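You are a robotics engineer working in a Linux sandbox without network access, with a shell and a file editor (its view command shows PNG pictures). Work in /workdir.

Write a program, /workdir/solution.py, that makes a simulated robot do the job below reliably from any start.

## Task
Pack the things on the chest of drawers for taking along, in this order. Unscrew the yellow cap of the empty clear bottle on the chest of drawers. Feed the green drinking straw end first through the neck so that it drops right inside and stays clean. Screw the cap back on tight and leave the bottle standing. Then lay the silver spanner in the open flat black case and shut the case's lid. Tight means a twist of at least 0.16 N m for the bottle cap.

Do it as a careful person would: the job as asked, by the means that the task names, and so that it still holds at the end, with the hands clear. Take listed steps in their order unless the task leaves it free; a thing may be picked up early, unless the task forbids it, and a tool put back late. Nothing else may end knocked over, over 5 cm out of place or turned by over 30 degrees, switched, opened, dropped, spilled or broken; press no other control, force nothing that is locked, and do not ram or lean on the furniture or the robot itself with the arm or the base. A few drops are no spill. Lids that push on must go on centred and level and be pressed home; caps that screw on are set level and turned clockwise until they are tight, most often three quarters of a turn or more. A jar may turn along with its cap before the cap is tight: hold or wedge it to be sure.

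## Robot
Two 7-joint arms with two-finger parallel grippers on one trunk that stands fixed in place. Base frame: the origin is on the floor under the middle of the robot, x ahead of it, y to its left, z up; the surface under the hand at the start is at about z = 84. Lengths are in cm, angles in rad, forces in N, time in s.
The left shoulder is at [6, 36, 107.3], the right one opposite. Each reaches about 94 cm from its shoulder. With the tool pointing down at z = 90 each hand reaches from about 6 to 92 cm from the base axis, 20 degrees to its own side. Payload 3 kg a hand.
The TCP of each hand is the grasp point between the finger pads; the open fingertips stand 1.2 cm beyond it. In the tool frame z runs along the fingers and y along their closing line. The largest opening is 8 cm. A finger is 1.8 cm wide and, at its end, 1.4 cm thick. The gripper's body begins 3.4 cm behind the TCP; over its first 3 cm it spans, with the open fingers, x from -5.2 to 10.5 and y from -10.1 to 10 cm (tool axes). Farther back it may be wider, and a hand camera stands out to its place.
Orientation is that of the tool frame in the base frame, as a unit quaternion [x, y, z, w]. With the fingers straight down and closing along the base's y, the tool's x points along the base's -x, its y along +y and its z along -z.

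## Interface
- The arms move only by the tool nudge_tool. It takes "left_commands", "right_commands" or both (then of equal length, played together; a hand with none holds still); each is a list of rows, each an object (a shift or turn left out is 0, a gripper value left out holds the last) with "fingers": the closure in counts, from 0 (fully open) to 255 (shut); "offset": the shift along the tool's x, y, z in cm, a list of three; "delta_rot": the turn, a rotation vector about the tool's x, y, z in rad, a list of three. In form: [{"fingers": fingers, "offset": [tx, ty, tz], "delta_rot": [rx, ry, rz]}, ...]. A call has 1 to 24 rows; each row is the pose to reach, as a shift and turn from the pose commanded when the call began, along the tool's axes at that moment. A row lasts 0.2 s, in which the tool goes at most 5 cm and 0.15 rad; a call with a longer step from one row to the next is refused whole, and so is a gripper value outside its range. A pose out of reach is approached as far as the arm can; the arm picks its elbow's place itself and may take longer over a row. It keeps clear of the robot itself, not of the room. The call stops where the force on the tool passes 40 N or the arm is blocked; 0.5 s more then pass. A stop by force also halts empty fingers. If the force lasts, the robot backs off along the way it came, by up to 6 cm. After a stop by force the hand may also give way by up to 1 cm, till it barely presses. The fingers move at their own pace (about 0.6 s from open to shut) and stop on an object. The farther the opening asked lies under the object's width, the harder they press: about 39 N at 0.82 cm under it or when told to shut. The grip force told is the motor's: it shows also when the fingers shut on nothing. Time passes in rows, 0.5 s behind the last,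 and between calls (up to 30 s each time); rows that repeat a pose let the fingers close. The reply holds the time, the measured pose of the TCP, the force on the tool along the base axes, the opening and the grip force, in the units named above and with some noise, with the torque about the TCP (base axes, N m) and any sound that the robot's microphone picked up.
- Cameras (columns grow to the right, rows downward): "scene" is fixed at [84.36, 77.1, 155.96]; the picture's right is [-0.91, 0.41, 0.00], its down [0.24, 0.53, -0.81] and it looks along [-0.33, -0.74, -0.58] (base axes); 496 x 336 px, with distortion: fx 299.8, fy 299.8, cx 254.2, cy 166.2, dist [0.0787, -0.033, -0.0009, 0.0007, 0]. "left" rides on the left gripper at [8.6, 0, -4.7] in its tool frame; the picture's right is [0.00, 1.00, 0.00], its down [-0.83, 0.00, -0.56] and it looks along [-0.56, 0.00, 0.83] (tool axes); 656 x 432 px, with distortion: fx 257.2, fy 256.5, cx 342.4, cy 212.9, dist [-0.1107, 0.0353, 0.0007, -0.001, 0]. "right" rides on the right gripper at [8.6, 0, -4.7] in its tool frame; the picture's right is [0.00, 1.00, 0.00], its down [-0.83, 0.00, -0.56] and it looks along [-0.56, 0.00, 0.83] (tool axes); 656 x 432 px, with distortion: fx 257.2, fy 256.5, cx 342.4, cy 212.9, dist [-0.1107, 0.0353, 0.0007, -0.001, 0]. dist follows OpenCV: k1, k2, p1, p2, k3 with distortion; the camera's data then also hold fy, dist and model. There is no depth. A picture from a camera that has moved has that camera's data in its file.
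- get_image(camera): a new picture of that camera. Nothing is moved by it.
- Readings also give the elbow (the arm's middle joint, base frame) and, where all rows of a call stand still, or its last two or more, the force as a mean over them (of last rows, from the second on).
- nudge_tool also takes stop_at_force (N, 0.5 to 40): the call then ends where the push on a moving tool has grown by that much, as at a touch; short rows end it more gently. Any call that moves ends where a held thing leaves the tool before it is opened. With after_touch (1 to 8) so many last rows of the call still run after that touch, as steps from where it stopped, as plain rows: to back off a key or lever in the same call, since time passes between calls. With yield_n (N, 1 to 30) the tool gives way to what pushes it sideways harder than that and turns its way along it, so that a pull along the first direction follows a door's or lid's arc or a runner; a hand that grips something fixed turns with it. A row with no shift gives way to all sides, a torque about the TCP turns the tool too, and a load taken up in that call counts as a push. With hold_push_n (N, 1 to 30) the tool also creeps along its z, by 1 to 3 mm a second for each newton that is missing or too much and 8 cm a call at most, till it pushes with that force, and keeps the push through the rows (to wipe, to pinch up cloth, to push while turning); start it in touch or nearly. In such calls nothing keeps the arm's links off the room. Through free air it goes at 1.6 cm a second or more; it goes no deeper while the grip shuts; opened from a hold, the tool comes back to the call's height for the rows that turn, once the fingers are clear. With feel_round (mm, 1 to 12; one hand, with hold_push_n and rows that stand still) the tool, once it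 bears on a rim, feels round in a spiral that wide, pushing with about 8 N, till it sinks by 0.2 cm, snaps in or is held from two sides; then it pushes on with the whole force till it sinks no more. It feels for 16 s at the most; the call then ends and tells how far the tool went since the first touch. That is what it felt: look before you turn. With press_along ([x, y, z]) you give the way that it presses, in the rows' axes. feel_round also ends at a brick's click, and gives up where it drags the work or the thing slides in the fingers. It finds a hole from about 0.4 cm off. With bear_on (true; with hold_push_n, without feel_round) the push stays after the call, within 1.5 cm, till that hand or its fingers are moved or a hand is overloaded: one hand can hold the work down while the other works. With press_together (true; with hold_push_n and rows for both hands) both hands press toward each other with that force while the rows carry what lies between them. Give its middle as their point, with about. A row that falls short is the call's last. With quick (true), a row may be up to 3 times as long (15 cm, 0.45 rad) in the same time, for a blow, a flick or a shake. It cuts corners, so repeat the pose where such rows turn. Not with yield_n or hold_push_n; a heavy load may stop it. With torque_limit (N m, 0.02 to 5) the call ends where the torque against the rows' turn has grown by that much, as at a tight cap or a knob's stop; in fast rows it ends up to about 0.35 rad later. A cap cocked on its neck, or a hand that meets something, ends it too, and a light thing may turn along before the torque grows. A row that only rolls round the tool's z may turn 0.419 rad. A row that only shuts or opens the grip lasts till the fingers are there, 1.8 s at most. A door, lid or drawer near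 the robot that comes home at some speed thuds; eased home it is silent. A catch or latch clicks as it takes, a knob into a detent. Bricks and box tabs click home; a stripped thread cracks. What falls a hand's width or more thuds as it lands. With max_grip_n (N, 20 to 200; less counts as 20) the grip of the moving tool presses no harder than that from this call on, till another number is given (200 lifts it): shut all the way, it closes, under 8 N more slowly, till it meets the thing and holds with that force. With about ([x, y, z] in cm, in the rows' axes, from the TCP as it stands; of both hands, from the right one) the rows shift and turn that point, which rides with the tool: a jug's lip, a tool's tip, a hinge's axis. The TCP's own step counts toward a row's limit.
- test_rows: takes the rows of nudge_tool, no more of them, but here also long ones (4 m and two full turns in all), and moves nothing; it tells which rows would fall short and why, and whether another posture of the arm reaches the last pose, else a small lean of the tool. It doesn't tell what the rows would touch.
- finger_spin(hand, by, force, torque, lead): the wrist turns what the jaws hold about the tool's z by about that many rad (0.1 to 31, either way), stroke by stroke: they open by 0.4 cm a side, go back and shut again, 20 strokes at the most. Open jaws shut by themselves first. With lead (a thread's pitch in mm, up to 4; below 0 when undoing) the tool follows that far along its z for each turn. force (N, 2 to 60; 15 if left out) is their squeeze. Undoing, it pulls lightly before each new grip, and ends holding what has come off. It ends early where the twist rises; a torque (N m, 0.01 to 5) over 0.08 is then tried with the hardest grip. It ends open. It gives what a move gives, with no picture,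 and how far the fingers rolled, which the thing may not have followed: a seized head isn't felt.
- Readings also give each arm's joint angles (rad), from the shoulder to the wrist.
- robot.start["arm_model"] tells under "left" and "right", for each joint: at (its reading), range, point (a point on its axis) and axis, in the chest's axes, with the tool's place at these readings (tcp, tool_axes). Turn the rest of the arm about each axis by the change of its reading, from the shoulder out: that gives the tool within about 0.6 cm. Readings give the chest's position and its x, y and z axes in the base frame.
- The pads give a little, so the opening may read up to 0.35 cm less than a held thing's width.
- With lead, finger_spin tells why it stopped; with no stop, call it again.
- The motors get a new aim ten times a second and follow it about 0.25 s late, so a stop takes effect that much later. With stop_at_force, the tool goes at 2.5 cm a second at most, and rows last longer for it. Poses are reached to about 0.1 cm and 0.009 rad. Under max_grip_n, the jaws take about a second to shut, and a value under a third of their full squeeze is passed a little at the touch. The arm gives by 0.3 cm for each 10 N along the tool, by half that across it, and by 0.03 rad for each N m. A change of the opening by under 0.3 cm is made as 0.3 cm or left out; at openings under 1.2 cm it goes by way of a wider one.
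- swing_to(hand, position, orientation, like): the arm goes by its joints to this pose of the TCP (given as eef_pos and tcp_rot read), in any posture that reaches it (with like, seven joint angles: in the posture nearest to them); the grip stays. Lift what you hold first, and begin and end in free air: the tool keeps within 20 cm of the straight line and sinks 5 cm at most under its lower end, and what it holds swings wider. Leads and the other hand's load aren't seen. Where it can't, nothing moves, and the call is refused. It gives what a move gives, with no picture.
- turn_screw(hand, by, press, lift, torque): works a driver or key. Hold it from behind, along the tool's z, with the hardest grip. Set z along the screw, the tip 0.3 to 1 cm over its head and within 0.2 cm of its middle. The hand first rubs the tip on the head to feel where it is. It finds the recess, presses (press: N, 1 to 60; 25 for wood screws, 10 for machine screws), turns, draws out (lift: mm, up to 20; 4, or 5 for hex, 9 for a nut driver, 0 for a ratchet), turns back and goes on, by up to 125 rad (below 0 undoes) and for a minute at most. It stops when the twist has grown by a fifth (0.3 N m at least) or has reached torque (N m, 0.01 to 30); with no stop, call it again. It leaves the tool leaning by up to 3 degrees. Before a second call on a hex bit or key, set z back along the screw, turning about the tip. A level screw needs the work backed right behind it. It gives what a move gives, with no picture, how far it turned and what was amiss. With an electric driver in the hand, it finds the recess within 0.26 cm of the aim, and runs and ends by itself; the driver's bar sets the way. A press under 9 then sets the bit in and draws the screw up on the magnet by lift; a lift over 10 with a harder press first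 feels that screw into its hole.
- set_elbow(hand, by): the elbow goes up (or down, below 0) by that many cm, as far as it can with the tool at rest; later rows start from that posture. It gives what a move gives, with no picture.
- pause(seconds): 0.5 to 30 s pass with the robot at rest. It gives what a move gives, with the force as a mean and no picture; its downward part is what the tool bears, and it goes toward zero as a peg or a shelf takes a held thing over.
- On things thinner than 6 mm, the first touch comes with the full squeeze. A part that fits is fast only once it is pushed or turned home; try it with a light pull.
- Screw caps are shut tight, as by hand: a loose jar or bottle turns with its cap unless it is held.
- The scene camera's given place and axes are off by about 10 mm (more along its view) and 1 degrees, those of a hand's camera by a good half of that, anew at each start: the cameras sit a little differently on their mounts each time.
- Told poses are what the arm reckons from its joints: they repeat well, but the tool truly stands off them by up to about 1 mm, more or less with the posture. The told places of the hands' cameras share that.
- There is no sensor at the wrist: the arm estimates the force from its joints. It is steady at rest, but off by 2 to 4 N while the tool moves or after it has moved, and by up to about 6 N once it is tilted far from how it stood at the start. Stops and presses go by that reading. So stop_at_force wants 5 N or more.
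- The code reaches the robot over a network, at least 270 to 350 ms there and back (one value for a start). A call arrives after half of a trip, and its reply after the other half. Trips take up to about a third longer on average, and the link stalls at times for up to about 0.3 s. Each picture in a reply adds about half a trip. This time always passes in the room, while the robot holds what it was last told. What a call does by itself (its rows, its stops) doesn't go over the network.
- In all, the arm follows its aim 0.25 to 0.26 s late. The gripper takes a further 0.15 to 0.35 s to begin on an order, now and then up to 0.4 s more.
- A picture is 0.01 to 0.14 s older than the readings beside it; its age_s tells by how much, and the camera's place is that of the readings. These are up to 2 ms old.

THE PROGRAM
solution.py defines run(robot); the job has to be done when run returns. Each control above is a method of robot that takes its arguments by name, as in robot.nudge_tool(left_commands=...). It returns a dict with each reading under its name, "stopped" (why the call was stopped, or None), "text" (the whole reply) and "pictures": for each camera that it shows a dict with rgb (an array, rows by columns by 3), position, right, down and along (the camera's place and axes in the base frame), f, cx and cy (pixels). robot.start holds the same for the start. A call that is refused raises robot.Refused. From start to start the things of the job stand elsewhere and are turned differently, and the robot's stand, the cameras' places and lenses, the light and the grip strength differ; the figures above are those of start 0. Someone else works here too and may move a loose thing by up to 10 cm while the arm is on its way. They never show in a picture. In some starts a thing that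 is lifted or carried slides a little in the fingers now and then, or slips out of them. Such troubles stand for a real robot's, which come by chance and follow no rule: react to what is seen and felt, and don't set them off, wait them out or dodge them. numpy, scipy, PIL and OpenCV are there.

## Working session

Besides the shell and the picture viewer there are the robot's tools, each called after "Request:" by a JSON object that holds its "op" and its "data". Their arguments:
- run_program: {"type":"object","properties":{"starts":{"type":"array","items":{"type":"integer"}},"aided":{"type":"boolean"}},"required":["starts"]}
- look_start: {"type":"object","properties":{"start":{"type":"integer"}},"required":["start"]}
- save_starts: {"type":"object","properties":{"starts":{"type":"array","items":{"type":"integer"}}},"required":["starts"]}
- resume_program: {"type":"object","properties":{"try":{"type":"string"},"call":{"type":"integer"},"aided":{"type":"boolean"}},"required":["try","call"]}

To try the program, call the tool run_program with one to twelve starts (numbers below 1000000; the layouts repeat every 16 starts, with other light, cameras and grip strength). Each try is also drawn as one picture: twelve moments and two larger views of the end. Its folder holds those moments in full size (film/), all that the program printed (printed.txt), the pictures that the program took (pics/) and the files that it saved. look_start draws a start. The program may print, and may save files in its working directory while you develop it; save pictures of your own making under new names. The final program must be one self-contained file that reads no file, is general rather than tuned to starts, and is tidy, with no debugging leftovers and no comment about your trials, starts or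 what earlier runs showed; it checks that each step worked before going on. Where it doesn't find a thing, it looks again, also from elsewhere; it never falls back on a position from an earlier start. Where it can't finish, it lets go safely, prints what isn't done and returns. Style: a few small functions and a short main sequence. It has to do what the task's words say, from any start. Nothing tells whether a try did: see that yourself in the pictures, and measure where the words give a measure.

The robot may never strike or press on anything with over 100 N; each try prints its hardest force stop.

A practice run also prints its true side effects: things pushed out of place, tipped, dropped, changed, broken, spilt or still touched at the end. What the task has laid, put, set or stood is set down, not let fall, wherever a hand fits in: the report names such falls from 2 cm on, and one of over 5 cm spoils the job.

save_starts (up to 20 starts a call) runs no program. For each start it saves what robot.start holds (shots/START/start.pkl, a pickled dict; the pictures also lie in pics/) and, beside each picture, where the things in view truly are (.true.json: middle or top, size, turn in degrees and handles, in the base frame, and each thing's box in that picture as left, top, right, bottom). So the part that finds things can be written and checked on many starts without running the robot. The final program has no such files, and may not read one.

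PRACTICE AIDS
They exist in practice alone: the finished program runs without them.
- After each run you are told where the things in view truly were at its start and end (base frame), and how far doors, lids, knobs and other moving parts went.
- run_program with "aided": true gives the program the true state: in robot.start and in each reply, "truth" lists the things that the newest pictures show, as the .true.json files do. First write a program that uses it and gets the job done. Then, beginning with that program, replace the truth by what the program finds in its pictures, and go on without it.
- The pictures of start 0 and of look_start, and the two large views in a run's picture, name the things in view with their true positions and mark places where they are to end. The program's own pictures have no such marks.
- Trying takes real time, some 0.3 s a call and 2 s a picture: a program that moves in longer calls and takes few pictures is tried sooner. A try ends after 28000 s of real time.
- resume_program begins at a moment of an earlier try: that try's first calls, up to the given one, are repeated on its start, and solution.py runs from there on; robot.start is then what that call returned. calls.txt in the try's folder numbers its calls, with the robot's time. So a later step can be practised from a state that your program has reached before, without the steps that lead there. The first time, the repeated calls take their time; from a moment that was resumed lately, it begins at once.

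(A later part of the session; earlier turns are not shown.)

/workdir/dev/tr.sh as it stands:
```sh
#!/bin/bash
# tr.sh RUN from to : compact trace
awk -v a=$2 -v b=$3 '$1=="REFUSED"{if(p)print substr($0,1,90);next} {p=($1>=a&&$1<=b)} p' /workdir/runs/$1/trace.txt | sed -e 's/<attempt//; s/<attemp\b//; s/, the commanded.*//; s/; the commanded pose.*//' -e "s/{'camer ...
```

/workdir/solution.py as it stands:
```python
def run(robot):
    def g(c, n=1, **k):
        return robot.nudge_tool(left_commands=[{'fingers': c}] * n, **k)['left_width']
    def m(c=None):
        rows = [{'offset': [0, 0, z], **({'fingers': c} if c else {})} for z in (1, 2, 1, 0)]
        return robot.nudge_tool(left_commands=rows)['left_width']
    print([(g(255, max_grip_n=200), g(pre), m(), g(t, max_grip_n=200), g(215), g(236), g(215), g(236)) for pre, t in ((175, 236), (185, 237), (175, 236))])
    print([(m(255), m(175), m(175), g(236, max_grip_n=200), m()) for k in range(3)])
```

```bash
cd /workdir && dev/tr.sh 018_start27 103 120 200; dev/tr.sh 018_start27 150 162 170; dev/tr.sh 018_start19 36 46 170; cd dev; python logs.py 018_start27 "(34,36,37,38,50,51)" 3 520
```

```text
103 t211.3 swing<approach<screw_cap_on R  [58.29,4.69,113.03] F[-1.6,1.4,0.5] w3.05 g27.0  dq0.04
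104 t212.3 move<approach<screw_cap_on R  [58.28,4.69,113.05] F[-1.6,1.5,0.4] w3.05 g26.4 
105 t212.3 picture<look_again<approach<screw_cap_on R [58.28,4.69,113.05] F[-1.6,1.5,0.4] w3.05 g26.4  pic35
106 t214.1 move<approach<screw_cap_on R  [58.28,4.74,110.44] F[-0.3,1.3,1.0] w3.05 g26.3 
107 t214.1 picture<look_again<approach<screw_cap_on R [58.28,4.74,110.44] F[-0.3,1.3,1.0] w3.05 g26.3  pic36
108 t215.6 move<screw_cap_on R  [58.32,4.77,108.02] F[-1.1,1.0,1.4] w3.05 g27.3 
109 t218.0 move<touch<screw_cap_on R {stop_at_force: 5} [58.31,4.78,106.97] F[-0.6,0.3,2.4] w3.04 g26.7 {stopped: "row 8 (right hand): FORCE
110 t255.1 spin<screw_cap_on R {by: 12,force: 25,lead: 3,torque: 0.4} [58.3,4.76,106.63] F[-0.9,1.5,1.6] w4.72 g0.0 {stopped: the twist at the wrist rose to the torque asked for,fingers rolled: 6.091,
111 t256.5 grip<let_go<screw_cap_on R [58.3,4.76,106.63] F[-1.0,1.4,1.5] w8.0 g0.1 
112 t258.9 move<withdraw<let_go<screw_cap_on R  [58.22,4.79,113.01] F[-0.2,1.2,-0.9] w8.0 g0.1 
113 t260.2 grip<let_go<screw_cap_on L [58.48,5.0,98.03] F[1.0,-2.7,-3.3] w8.0 g0.0 
114 t262.2 move<withdraw<let_go<screw_cap_on L  [64.05,14.57,101.06] F[1.1,-3.2,-3.1] w8.0 g0.0 
115 t262.2 picture<screw_cap_on R [58.21,4.79,113.01] F[-0.4,1.1,-0.4] w8.0 g0.0  pic37
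116 t262.2 picture<screw_cap_on L [64.05,14.57,101.06] F[1.1,-3.2,-3.1] w8.0 g0.0  pic38
117 t265.2 swing<look<search<look_again<screw_cap_on R  [45.01,6.6,110.48] F[0.2,0.6,0.5] w8.0 g0.1  dq0.01
118 t265.2 picture<look<search<look_again<screw_cap_on R [45.01,6.6,110.48] F[0.2,0.6,0.5] w8.0 g0.1  pic39
119 t268.9 swing<look<search<look_again<screw_cap_on R  [54.23,5.75,117.38] F[-3.1,2.2,1.0] w8.0 g0.0  dq0.01
120 t268.9 picture<look<search<look_again<screw_cap_on R [54.23,5.75,117.38] F[-3.1,2.2,1.0] w8.0 g0.0  pic40
150 t318.4 swing<approach<pick_spanner<lay_spanner R  [50.83,-13.41,97.61] F[-2.1,2.4,2.0] w3.34 g0.0  dq0.01
151 t319.4 move<approach<pick_spanner<lay_spanner R  [50.83,-13.42,97.61] F[-2.2,2.5,1.9] w3.34 g0.1 
152 t319.4 picture<look_again<approach<pick_spanner<lay_spanner R [50.83,-13.42,97.61] F[-2.2,2.5,1.9] w3.34 g0.1  pic50
153 t321.6 move<approach<pick_spanner<lay_spanner R  [50.83,-13.17,89.57] F[-1.2,0.8,2.4] w3.34 g0.1 
154 t321.6 picture<look_again<approach<pick_spanner<lay_spanner R [50.83,-13.17,89.57] F[-1.2,0.8,2.4] w3.34 g0.1  pic51
155 t323.3 move<pick_spanner<lay_spanner R  [50.68,-13.73,85.66] F[-2.2,0.5,1.3] w3.34 g0.1 
156 t324.7 grip<pick_spanner<lay_spanner R [50.69,-13.73,85.65] F[-2.0,0.9,1.3] w0.95 g27.4 
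157 t326.7 move<take_rod<pick_spanner<lay_spanner R  [50.7,-13.74,93.64] F[-0.6,1.2,-1.8] w0.95 g26.7 
158 t331.9 swing<approach<lay_spanner R  [62.77,2.83,121.29] F[-2.2,1.1,-0.5] w0.95 g27.5  dq0.10
159 t334.6 swing<approach<lay_spanner R  [70.96,-7.89,108.35] F[-0.4,1.6,1.2] w0.95 g26.4  dq0.02
160 t336.4 swing<approach<lay_spanner R  [75.35,-14.14,100.48] F[-1.1,1.3,1.0] w0.95 g27.2  dq0.02
161 t337.4 move<approach<lay_spanner R  [75.4,-14.17,100.31] F[-0.9,1.4,1.4] w0.95 g26.8 
162 t337.4 picture<look_again<approach<lay_spanner R [75.4,-14.17,100.31] F[-0.9,1.4,1.4] w0.95 g26.8  pic52
36 t72.8 move<approach<carry_bottle<make_workable<hold_bottle<unscrew R  [58.32,11.44,111.18] F[-1.7,-0.8,-0.2] w7.99 g0.0 
37 t72.8 picture<look_again<approach<carry_bottle<make_workab R [58.32,11.44,111.18] F[-1.7,-0.8,-0.2] w7.99 g0.0  pic16
38 t74.6 move<carry_bottle<make_workable<hold_bottle<unscrew_cap<atte R  [58.17,11.45,106.46] F[-1.7,-0.4,1.1] w7.99 g0.0 
39 t77.8 grip<carry_bottle<make_workable<hold_bottle<unscrew_cap<atte R {max_grip_n: 25} [58.22,11.4,106.4] F[-1.4,0.4,-0.1] w3.04 g20.4 
40 t79.8 move<carry_bottle<make_workable<hold_bottle<unscrew_cap<atte R  [56.76,7.09,107.77] F[-0.8,-1.6,-0.3] w3.04 g20.3 
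41 t82.5 move<touch<carry_bottle<make_workable<hold_bottle<unscr R {stop_at_force: 5} [56.81,7.1,106.43] F[-0.7,-1.6,1.2] w3.04 g20.3 {stopped: "row 9 (right hand): FORCE
42 t84.1 grip<let_go<carry_bottle<make_workable<hold_bottle<unscrew_c R [56.8,7.08,106.41] F[-0.3,-1.2,0.0] w7.99 g0.0 
43 t85.8 move<withdraw<let_go<carry_bottle<make_workable<hold_bottle< R  [56.69,7.08,118.47] F[-0.8,0.2,-0.4] w7.99 g0.0 
44 t85.8 picture<look_again<carry_bottle<make_workable<hold_b R [56.69,7.08,118.47] F[-0.8,0.2,-0.4] w7.99 g0.0  pic17
45 t88.6 swing<look<search<look_again<carry_bottle<make_workab R  [43.37,8.39,110.48] F[-0.5,-0.4,-1.4] w7.99 g0.0  dq0.01
46 t88.6 picture<look<search<look_again<carry_bottle<make_wor R [43.37,8.39,110.48] F[-0.5,-0.4,-1.4] w7.99 g0.0  pic18
```

View /workdir/dev/s.png

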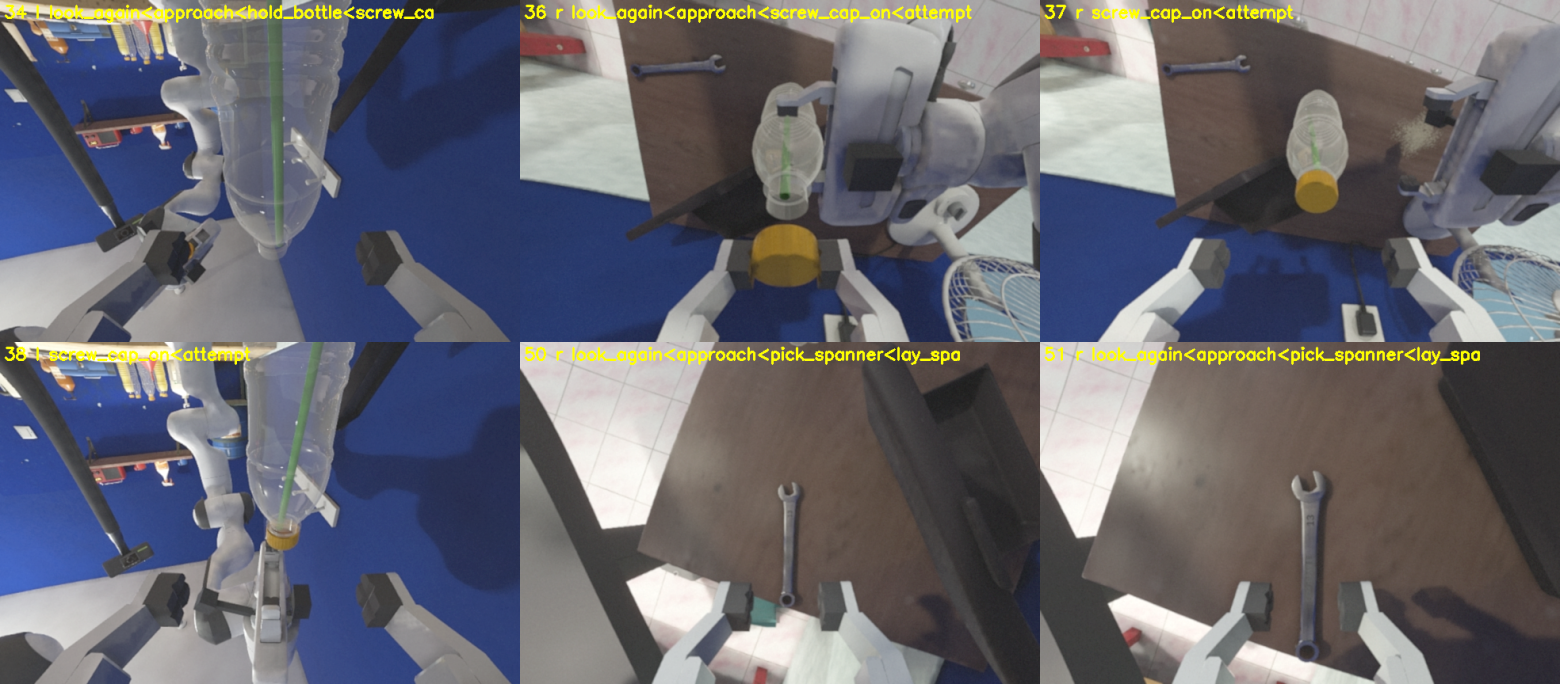

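```bash
cd /workdir; ls; wc -l src/*.py; cat dev/build.sh; cat dev/dbg.py; cat src/a_geo.py
```

```text
dev
pics
runs
shots
solution.py
src
start0
  245 src/a_geo.py
  209 src/b_arm.py
  240 src/c_see.py
  162 src/d_cell.py
  152 src/e_ways.py
  466 src/f_job.py
 1474 total
#!/bin/bash
# build.sh [extra files...] : solution.py = src parts + extras
cd /workdir; cat src/*.py "$@" > solution.py; python -c "import ast;ast.parse(open('solution.py').read())"; wc -l solution.py


# ================================================================ debugging add-on
import pickle, time as _time
np.set_printoptions(precision=2, suppress=True, linewidth=200)
LOG, TRUTH = [], {}
_call, _view = Cell.call, Cell.view
def _dcall(self, control, **a):
    try: r = _call(self, control, **a)
    except self.robot.Refused as e:
        open('trace.txt', 'a').write(f'REFUSED {control} {str(e)[:200]}\n'); raise
    side = a.get('hand') or ('left' if 'left_commands' in a or a.get('camera') == 'left' else 'right')
    import sys; f = sys._getframe(1); names = []
    while f and f.f_code.co_name != 'run': names.append(f.f_code.co_name); f = f.f_back
    extra = {k: v for k, v in r.items() if not k.startswith(('left', 'right', 'chest')) and k not in ('t', 'text', 'pictures', 'truth') and v}
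    opts = {k: v for k, v in a.items() if k not in ('hand', 'position', 'orientation', 'like') and 'commands' not in k}
    self.n = getattr(self, 'n', 0) + 1; reply, r = r, self.read
    open('trace.txt', 'a').write(f"{self.n} t{r['t']} {'<'.join(n for n in names if n[0] != '<')[:60]} {side[0].upper()} {opts or ''} {r[side + '_eef_pos']} F{r[side + '_wrist_force']} w{r[side + '_width']} g{r[side + '_grip_force']} {extra or ''}"
        + (f" dq{np.abs(np.array(a['like']) - r[side + '_joint angles']).max():.2f}" if 'like' in a else '') + (f' pic{len(LOG)}' if control == 'get_image' else '') + '\n')
    return reply
def _dview(self, camera, reply):
    v = _view(self, camera, reply)
    import sys; f = sys._getframe(1); names = []
    while f and f.f_code.co_name != 'run': names.append(f.f_code.co_name); f = f.f_back
    for t in reply.get('truth', []): TRUTH[t['name'] + ('/top' if 'top' in t else '')] = dict(t, t=self.read['t'])
    LOG.append(dict(cam=camera, tag='<'.join(n for n in names[1:] if n[0] != '<' and n != 'picture')[:40], pic=reply['pictures'][camera], balls=v.robot_balls, mount=v.mount.copy(),
                    truth=dict(TRUTH), places=dict(self.places), lid=self.lid, read={k: x for k, x in self.read.items() if k not in ('pictures', 'truth', 'text')}))
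    pickle.dump(LOG[-1], open('log.pkls', 'ab'))
    LOG[-1] = None
    return v
Cell.call, Cell.view = _dcall, _dview
_print = print
def print(*a, **k):
    import sys, traceback
    _print(*a, **k); open('trace.txt', 'a').write('REFUSED ---- ' + ' '.join(map(str, a))[:150] + '\n')
    e = sys.exc_info()[1]
    if e is not None and not isinstance(e, Trouble): _print(traceback.format_exc()[-900:])
"""Put a straw into a bottle and a spanner into a case, with two arms.

The left hand holds the bottle while the right one works the cap. Lengths are in cm, in the base frame.
The place of a thing on the chest of drawers is (x, y, heading).
"""
import itertools
from collections import namedtuple
from contextlib import contextmanager
from functools import cached_property, partial

import cv2
import numpy as np
from scipy.ndimage import map_coordinates
from scipy.optimize import least_squares
from scipy.spatial.transform import Rotation as Rot

UP = np.array([0., 0., 1.])
RNG = np.random.default_rng(0)

TOP = 84.0
CHEST = np.array([22.2, 39.5])
CASE = np.array([9.5, 6.25])
RIM, LID_LENGTH, LID_DEPTH, LID_OPEN, LID_DOWN = TOP + 3.4, 12.5, 1.5, np.radians(115), .04
NECK, CAP, LOOSE_CAP = TOP + 22.4, TOP + 21.95, TOP + .75
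STRAW_LENGTH, SPANNER_LENGTH = 21.4, 13.9
FINGERTIP = 1.2


class Trouble(Exception):
    """A step did not go as it should."""


def check(condition, words):
    if not condition:
        raise Trouble(words)


# ---------------------------------------------------------------- geometry

def norm(v):
    return np.linalg.norm(v, axis=-1)


def unit(v):
    return np.asarray(v, float) / norm(v)[..., None]


def flat(heading):
    return np.stack([np.cos(heading), np.sin(heading), 0. * heading], -1)


def bearing(v):
    return np.arctan2(v[..., 1], v[..., 0])


def at(place, z):
    return np.array([place[0], place[1], z])


def frame(z, x):
    """Axes with this z, and with their x as near to the given one as can be."""
    y = unit(np.cross(z, x))
    z = unit(z) + 0 * y
    return np.stack([np.cross(y, z), y, z], -1)


def yawed(heading):
    return frame(UP, flat(heading))


def turned(axis, angle):
    return Rot.from_rotvec(np.multiply(axis, angle)).as_matrix()


def pose(pos, rot):
    matrix = np.eye(4)
    matrix[:3, 3], matrix[:3, :3] = pos, rot
    return matrix


def shifted(poses, by):
    return poses + pose(by, np.eye(3)) - np.eye(4)


def stand(place):
    """Takes poses from a thing's own frame to the base frame."""
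    return pose(at(place, 0), yawed(place[2]))


def leaning(heading, lean):
    """Tool axes: the fingers lean from straight down toward a heading, with the camera behind and below them."""
    return frame(np.sin(lean) * flat(heading) - np.cos(lean) * UP, -np.cos(lean) * flat(heading) - np.sin(lean) * UP)


def grid(*values):
    return np.array(list(itertools.product(*values)), float)


def placed(points, places):
    """Where the (x, y) points of a model lie when it stands at each of these places."""
    x, y, heading = np.moveaxis(places, -1, 0)[..., None]
    c, s = np.cos(heading), np.sin(heading)
    return np.stack([x + c * points[:, 0] - s * points[:, 1], y + s * points[:, 0] + c * points[:, 1]], -1)


def climb(score, starts, step, keep=6, rounds=14, tries=40):
    """Improve the best starts by ever smaller random steps; gives the best result and its score."""
    values = np.concatenate([score(part) for part in np.array_split(starts, 1 + len(starts) // 4000)])
    best = starts[np.argsort(-values)[:keep]]
    for shrink in .75 ** np.arange(rounds):
        noise = RNG.normal(size=(len(best), tries, starts.shape[1]))
        noise[:, 0] = 0
        trial = best[:, None] + shrink * np.multiply(step, noise)
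        values = score(trial.reshape(-1, starts.shape[1])).reshape(len(best), tries)
        best = trial[np.arange(len(best)), values.argmax(1)]
    return best[values.max(1).argmax()], values.max()


# ---------------------------------------------------------------- shapes of the things

def solid(centre, half=(0, 0, 0), radius=0., axes=np.eye(3)):
    """A box, grown all round by a radius."""
    return np.array(centre, float), np.array(half, float), radius, axes


def gap(centres, radii, solids):
    """The least distance between a set of balls and the solids."""
    least = np.full(centres.shape[:-2], 99.)
    for centre, half, radius, axes in solids:
        over = np.abs((centres - centre) @ axes) - half
        distance = norm(np.maximum(over, 0)) + np.minimum(over.max(-1), 0)
        least = np.minimum(least, (distance - radii - radius).min(-1))
    return least


def chest_solids(place):
    """The chest, the wall behind it and the hooks high on that wall."""
    axes = yawed(place[2])
    wall = at(place, 0) + (CHEST[0] + 2) * axes[:, 0]
    return [solid(at(place, TOP / 2), (*CHEST, TOP / 2), 0, axes),
            solid(wall + axes @ [50, 0, 100], (50, 200, 200), 0, axes),
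            solid(wall + axes @ [0, -100, 140], (9, 45, 3), 5, axes)]


def fan_solids(place):
    """The fan's foot and head, and the socket on the wall near it."""
    axes = yawed(place[2])
    return [solid(at(place, TOP), (7, 7, 1), 4, axes), solid(at(place, TOP + 26.5), radius=18),
            solid(at(place, TOP + 20) + 21 * axes[:, 0], (4.5, 23, 5), 0, axes)]


def bottle_solids(place):
    return [solid(at(place, TOP + 8.5), (0, 0, 8), 3.2), solid(at(place, NECK - 3), (0, 0, 2), 1.7)]


def headroom(place):
    """The room that a hand needs over the bottle to turn the cap."""
    return [solid(at(place, CAP + 10), radius=12)]


def lid_frame(place, angle):
    """The middle of the hinge, and axes along the hinge, out to the lid's edge and into the lid."""
    along, back, _ = yawed(place[2]).T
    out = np.sin(angle) * UP - np.cos(angle) * back
    return at(place, RIM) + 6.4 * back, np.stack([along, out, np.cross(along, out)], -1)


def lid_solids(place, angle):
    hinge, axes = lid_frame(place, angle)
    return [solid(hinge + axes @ [0, LID_LENGTH / 2, -LID_DEPTH / 2], (CASE[0], LID_LENGTH / 2, LID_DEPTH / 2), 0, axes)]


def tray_solids(place):
    axes = yawed(place[2])
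    walls = [((side * (CASE[0] - .2), 0, 0), (.2, CASE[1], 3.4)) for side in (1, -1)]
    walls += [((0, side * (CASE[1] - .2), 0), (CASE[0], .2, 3.4)) for side in (1, -1)]
    return [solid(at(place, TOP) + axes @ centre, half, 0, axes) for centre, half in walls]


def rod_solids(place, length, radius):
    return [solid(at(place, TOP), (length / 2, 0, 0), radius, yawed(place[2]))]


TRUNK = [solid((0, 0, 110), (0, 0, 50), 6), solid((4, 0, 70), (14, 50, 4))]
HAND = np.array([(0, y, z, 2.15) for y in np.linspace(-8.2, 8.2, 7) for z in (-5.5, -8.6)]
                + [(-4.2, 0, -6.2, 2.1), (9.3, 0, -6.3, 2.5), (5.5, 0, -8.3, 1.4), (0, 7, -12.5, 2.5),
                   (0, -7, -12.5, 2.5), (0, 0, -13.5, 4.8), (0, 0, -19, 5), (0, 0, -25, 5)])
LINK_RADII = np.array([9, 10, 7, 6.5, 5, 5, 5.5, 5.5, 5.5])


def finger_balls(width):
    return np.array([(0, side * (width / 2 + r), z, r) for side in (1, -1) for z, r in ((.45, .72), (-1, 1), (-2.5, 1.25))])


def carried(balls, poses):
    """Centres and radii of balls that ride with a tool."""
    return poses[..., None, :3, 3] + balls[:, :3] @ poses[..., :3, :3].swapaxes(-1, -2), balls[:, 3]


# ---------------------------------------------------------------- kinematics

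class Chain:
    """The joints of an arm; every method takes many postures at once."""

    def __init__(self, model, origin):
        self.inward = -np.sign(model['point'][0][1])
        self.rest = np.array(model['at'])
        self.low, self.high = np.array(model['range']).T
        self.points = np.array([*model['point'], model['tcp']]) + origin
        self.axes = unit(np.array(model['axis']))
        self.tool = Rot.from_matrix(np.transpose(model['tool_axes'])).as_matrix()
        self.skew = np.cross(np.eye(3), self.axes[:, None])

    def forward(self, q):
        """The tool's pose, and the joints' points and axes."""
        change = (q - self.rest)[..., None, None]
        turns = np.eye(3) + np.sin(change) * self.skew + (1 - np.cos(change)) * (self.skew @ self.skew)
        rot, pos, points, axes = np.eye(3), self.points[0] + np.zeros(q.shape[:-1] + (3,)), [], []
        for i, link in enumerate(np.diff(self.points, axis=0)):
            rot = rot @ turns[..., i, :, :]
            points.append(pos)
            axes.append(rot @ self.axes[i])
            pos = pos + rot @ link
        tool = np.eye(4) + np.zeros(q.shape[:-1] + (1, 1))
        tool[..., :3, 3], tool[..., :3, :3] = pos, rot @ self.tool
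        return tool, np.stack(points, -2), np.stack(axes, -2)

    def inverse(self, poses, q, steps, margin):
        """Postures near q for these tool poses, and which of them get there."""
        for _ in range(steps):
            tool, points, axes = self.forward(q)
            turn = Rot.from_matrix(poses[..., :3, :3] @ tool[:, :3, :3].swapaxes(1, 2)).as_rotvec()
            error = np.hstack([(poses - tool)[:, :3, 3] / 30, turn])
            jacobian = np.concatenate([np.cross(axes, tool[:, None, :3, 3] - points) / 30, axes], -1)
            aim = error * np.minimum(1, .5 / (norm(error) + 1e-9))[:, None]
            move = jacobian @ np.linalg.solve(jacobian.swapaxes(1, 2) @ jacobian + 2e-3 * np.eye(6), aim[..., None])
            q = np.clip(q + move[..., 0], self.low + margin, self.high - margin)
        return q, norm(error) < 5e-3

    def link_balls(self, q):
        tool, points, axes = self.forward(q)
        shoulder, elbow, wrist, side = points[..., 0, :], points[..., 3, :], points[..., 5, :], self.inward * axes[..., 5, :]
        back = unit(elbow - wrist)
        forearm = [wrist + b * back + s * side for b, s in ((28, 0), (20, 0), (16, 8), (8, 8), (0, 8), (0, 0))]
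        return np.stack([(shoulder + elbow) / 2, elbow, *forearm, (wrist + tool[..., :3, :] @ [0, 0, -20.7, 1]) / 2], -2), LINK_RADII
```

```bash
cd /workdir; cat src/b_arm.py
```

```text
# ---------------------------------------------------------------- arms

NOTHING = np.zeros((0, 4))
Choice = namedtuple('Choice', 'index postures room')


class Arm:
    def __init__(self, cell, side):
        self.cell, self.side = cell, side
        self.chain = Chain(cell.read['arm_model'][side], np.array(cell.read['chest position']))
        self.shoulder = self.chain.points[1]
        self.mount = np.zeros(6)
        self.holds, self.load, self.grasp = None, NOTHING, None
        self.opening, self.retreat = 8., []

    def reading(self, name):
        return np.array(self.cell.read[f'{self.side}_{name}'])

    pos = property(lambda self: self.reading('eef_pos'))
    pose = property(lambda self: pose(self.pos, Rot.from_quat(self.reading('tcp_rot')).as_matrix()))
    q = property(lambda self: self.reading('joint angles'))
    width = property(lambda self: float(self.reading('width')))
    gripping = property(lambda self: self.width > .4 and self.reading('grip_force') > .35)

    def balls(self, q):
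        """Balls that cover the arm, its hand and its load in this posture."""
        hand = carried(np.vstack([HAND, finger_balls(self.width), self.load]), self.chain.forward(q)[0])
        return [np.concatenate(parts) for parts in zip(hand, self.chain.link_balls(q))]

    def solids(self, q):
        return [solid(centre, radius=radius) for centre, radius in zip(*self.balls(q))]

    def reaches(self, poses):
        local = np.einsum('...i,...ij->...j', self.shoulder - poses[..., :3, 3], poses[..., :3, :3])
        return np.hypot(local[..., 2] + 21, norm(local[..., :2]) - 8.8) < 71.3

    def hand_room(self, poses, solids, fingers):
        """The room round the hand; the fingers and their load need less of it."""
        body = gap(*carried(HAND, poses), [*solids, solid(self.shoulder - 15 * UP, (0, 0, 15), 10)])
        tips = gap(*carried(fingers, poses), solids)
        return np.minimum(body, np.where(tips < 0, tips, tips + 2))

    def plan(self, paths, costs, solids, width, enough=3.):
        """Choose one of many tool paths, and postures for it; None if none can be followed."""
        index = np.flatnonzero(self.reaches(paths).all(1))
        room = np.zeros(len(paths))
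        room[index] = np.minimum(self.hand_room(paths[index], solids, finger_balls(width)).min(1), enough)
        index = np.array([i for i in np.argsort(costs - room) if room[i] > .2][:90], int)
        if not len(index):
            return None
        seeds = self.chain.rest + RNG.normal(size=(max(5, 60 // len(index)), len(index), 7)) * [.7, .5, .7, .5, 1.5, .8, 1.5]
        seeds[0] = self.q
        index = np.tile(index, len(seeds))
        q, reached = self.chain.inverse(paths[index, 0], seeds.reshape(-1, 7), 45, .15)
        postures = [q]
        for k in range(1, paths.shape[1]):
            q, good = self.chain.inverse(paths[index, k], q, 8, .05)
            postures.append(q)
            reached &= good
        postures = np.stack(postures, 1)
        room = np.minimum(room[index], gap(*self.chain.link_balls(postures), solids).min(1))
        slack = np.minimum(postures - self.chain.low, self.chain.high - postures).min((1, 2))
        effort = .25 * np.abs(postures[:, 0] - self.q).sum(1) + .3 * np.abs(postures[:, 0] - self.chain.rest)[:, :5].sum(1)
        score = np.where(reached & (room > .2), room + 6 * np.minimum(slack, .4) - effort - costs[index], -np.inf)
        best = score.argmax()
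        return Choice(index[best], postures[best], room[best]) if np.isfinite(score[best]) else None

    def route(self, goal, solids):
        """Postures from here to the goal, and those among them at which the way bends."""
        start, fingers = self.q, np.vstack([finger_balls(self.width), self.load])

        def postures(ways):
            knots = np.clip(ways.reshape(-1, 2, 7), self.chain.low + .1, self.chain.high - .1).swapaxes(0, 1)
            knots = [start + 0 * knots[0], *knots, goal + 0 * knots[0]]
            return np.concatenate([knots[0][:, None]] + [np.linspace(a, b, 9, axis=1)[:, 1:] for a, b in zip(knots, knots[1:])], 1)

        def room(q):
            return np.minimum(self.hand_room(self.chain.forward(q)[0], solids, fingers), gap(*self.chain.link_balls(q), solids))

        def lack(q):
            free = room(q)
            need = np.minimum(free[:, :1] + 5 * norm(q - start), free[:, -1:] + 5 * norm(q - goal)).clip(max=3.5)
            outside = self.cell.overhang(self.chain.forward(q)[0][..., :3, 3]) * bool(self.holds)
            return np.maximum(need - free, 0).max(1) + .2 * (outside.max(1) - outside[:, [0, -1]].max(1))

        def score(ways):
            q = postures(ways)
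            return -lack(q) - .6 * norm(np.diff(q, axis=1)).sum(1)

        straight = np.linspace(start, goal, 4)[1:3].reshape(1, 14)
        if lack(postures(straight))[0] < .5:
            return postures(straight)[0], [24]
        for count in (80, 300, 600):
            bends = RNG.normal(size=(count, 7)) * np.linspace(0, .6 + count / 600, count)[:, None]
            way = postures(climb(score, straight + np.tile(bends, 2), .2, keep=2 + count // 150, rounds=5, tries=16)[0])
            free = room(way)[0]
            if free.min() > min(free[0], free[-1], 1.5) - .5:
                return way[0], [8, 16, 24]
        raise Trouble(f'there is no free way for the {self.side} arm')

    def travel(self, goal):
        """Go through free air to a posture, by the joints where the arm agrees, else in short straight lines."""
        if np.abs(goal - self.q).max() < .02:
            return
        postures, bends = self.route(goal, self.cell.solids(self))
        here, self.retreat = 0, []
        while here < bends[-1]:
            bend = min(k for k in bends if k > here)
            first = here
            for here in sorted({min(here + n, bend) for n in (24, 12, 6, 3)}, reverse=True):
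                if self.swing(postures[first:here + 1]):
                    break
            else:
                self.move(self.chain.forward(postures[here])[0])

    def swing(self, postures):
        """Go through postures in one swing; False if the arm would take another way, or none."""
        q, tools = postures[-1], self.chain.forward(postures)[0]
        tool, points = tools[-1], tools[:, :3, 3]
        bulge = points - np.linspace(points[0], points[-1], len(points))
        if norm(bulge).max() > 15 or points[:, 2].min() < points[[0, -1], 2].min() - 3.5:
            return False
        try:
            reply = self.cell.call('swing_to', hand=self.side, position=tool[:3, 3].tolist(),
                                   orientation=Rot.from_matrix(tool[:3, :3]).as_quat().tolist(), like=q.tolist())
        except self.cell.robot.Refused:
            return False
        check(not reply['stopped'], reply['stopped'])
        return True

    def move(self, *path, step=2.5, fingers=None, **options):
        """Go in straight lines through these poses; tells whether a touch that was asked for ended the move."""
        poses = []
        for a, b in zip([self.pose, *path], path):
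            shift, turn = (b - a)[:3, 3], Rot.from_matrix(b[:3, :3] @ a[:3, :3].T).as_rotvec()
            shares = np.linspace(0, 1, int(max(norm(shift) / step, norm(turn) / .12)) + 2)[1:]
            poses += [pose(a[:3, 3] + share * shift, turned(turn, share) @ a[:3, :3]) for share in shares]
        grip = {} if fingers is None else {'fingers': fingers}
        for first in range(0, len(poses), 24):
            rows = [{'offset': row[:3, 3].tolist(), 'delta_rot': Rot.from_matrix(row[:3, :3]).as_rotvec().tolist(), **grip}
                    for row in np.linalg.inv(self.pose) @ poses[first:first + 24]]
            reply = self.cell.call('nudge_tool', **{f'{self.side}_commands': rows}, **options)
            if reply['stopped']:
                check('stop_at_force' in options and 'force' in reply['stopped'], reply['stopped'])
                return True
        check(norm(self.pos - path[-1][:3, 3]) < 1, f'the {self.side} hand has not got to its aim')
        return False

    def lift(self, by, **options):
        return self.move(shifted(self.pose, by * UP), **options)

    def touch(self, depth, force=5):
        """Go down slowly; tells whether something was met on the way."""
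        return self.lift(-depth, step=.2, stop_at_force=force)

    def grip(self, closure, force=200):
        self.cell.call('nudge_tool', **{f'{self.side}_commands': [{'fingers': closure}]}, max_grip_n=force)
        return self.width

    def take(self, name, load, grasp):
        """Note a held thing: balls that cover it, and the tool's pose in its frame when it lies on the top."""
        self.holds, self.load, self.grasp, self.retreat = name, load, grasp, []

    def withdraw(self):
        """Go back out the way the hand came in."""
        path, self.retreat = self.retreat, []
        if path:
            self.move(*path)

    def let_go(self):
        self.holds, self.load = None, NOTHING
        self.grip(closure_for(self.opening))
        self.withdraw()

    def picture(self):
        return self.cell.picture(self.side)

    def look(self, target, sides=0., rise=1.1, roll=0., distance=36., avoid=()):
        """Bring the camera near one of these sides of a point, height angle, roll and distance; take a picture."""
        wishes = grid(bearing(self.shoulder - target) + np.resize(sides, 300), [rise], [roll], [distance])
        misses = RNG.normal(size=(300, 4)) * np.linspace(0, 2.5, 300)[:, None]
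        paths = np.array([[camera_pose(target, *view)] for view in wishes + misses * [.4, .17, .4, distance / 10]])
        costs = 2.5 * norm(misses) + .5 * self.cell.overhang(paths[:, 0, :3, 3]) * bool(self.holds)
        choice = self.plan(paths, costs, [*self.cell.solids(self), *avoid], self.width, enough=4)
        check(choice, f'there is no place for the {self.side} camera')
        self.travel(choice.postures[0])
        return self.picture()

    def park(self):
        """Get out of the other arm's way."""
        places = grid((20, 30), (40, 50, 60), (128, 138), (-.8, 0, .8))
        paths = np.array([[pose((x, y * np.sign(self.shoulder[1]), z), leaning(heading, 0.))] for x, y, z, heading in places])
        if norm(paths[:, 0, :3, 3] - self.pos).min() > 2:
            choice = self.plan(paths, .1 * (places[:, 0] - places[:, 1]), self.cell.solids(self), self.width, enough=10)
            check(choice, f'there is no place to park the {self.side} arm')
            self.travel(choice.postures[0])


def closure_for(width):
    return round(255 * (1 - width / 8))


def camera_pose(target, heading, rise, roll, distance):
    """The tool pose in which the hand's camera looks at a point."""
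    camera = leaning(heading + np.pi, np.pi / 2 - rise)
    rot = turned(camera[:, 2], roll) @ camera @ frame(np.array([-.56, 0, .83]), np.array([1., 0, 0])).T
    return pose(target - distance * camera[:, 2] - rot @ [8.6, 0, -4.7], rot)
```

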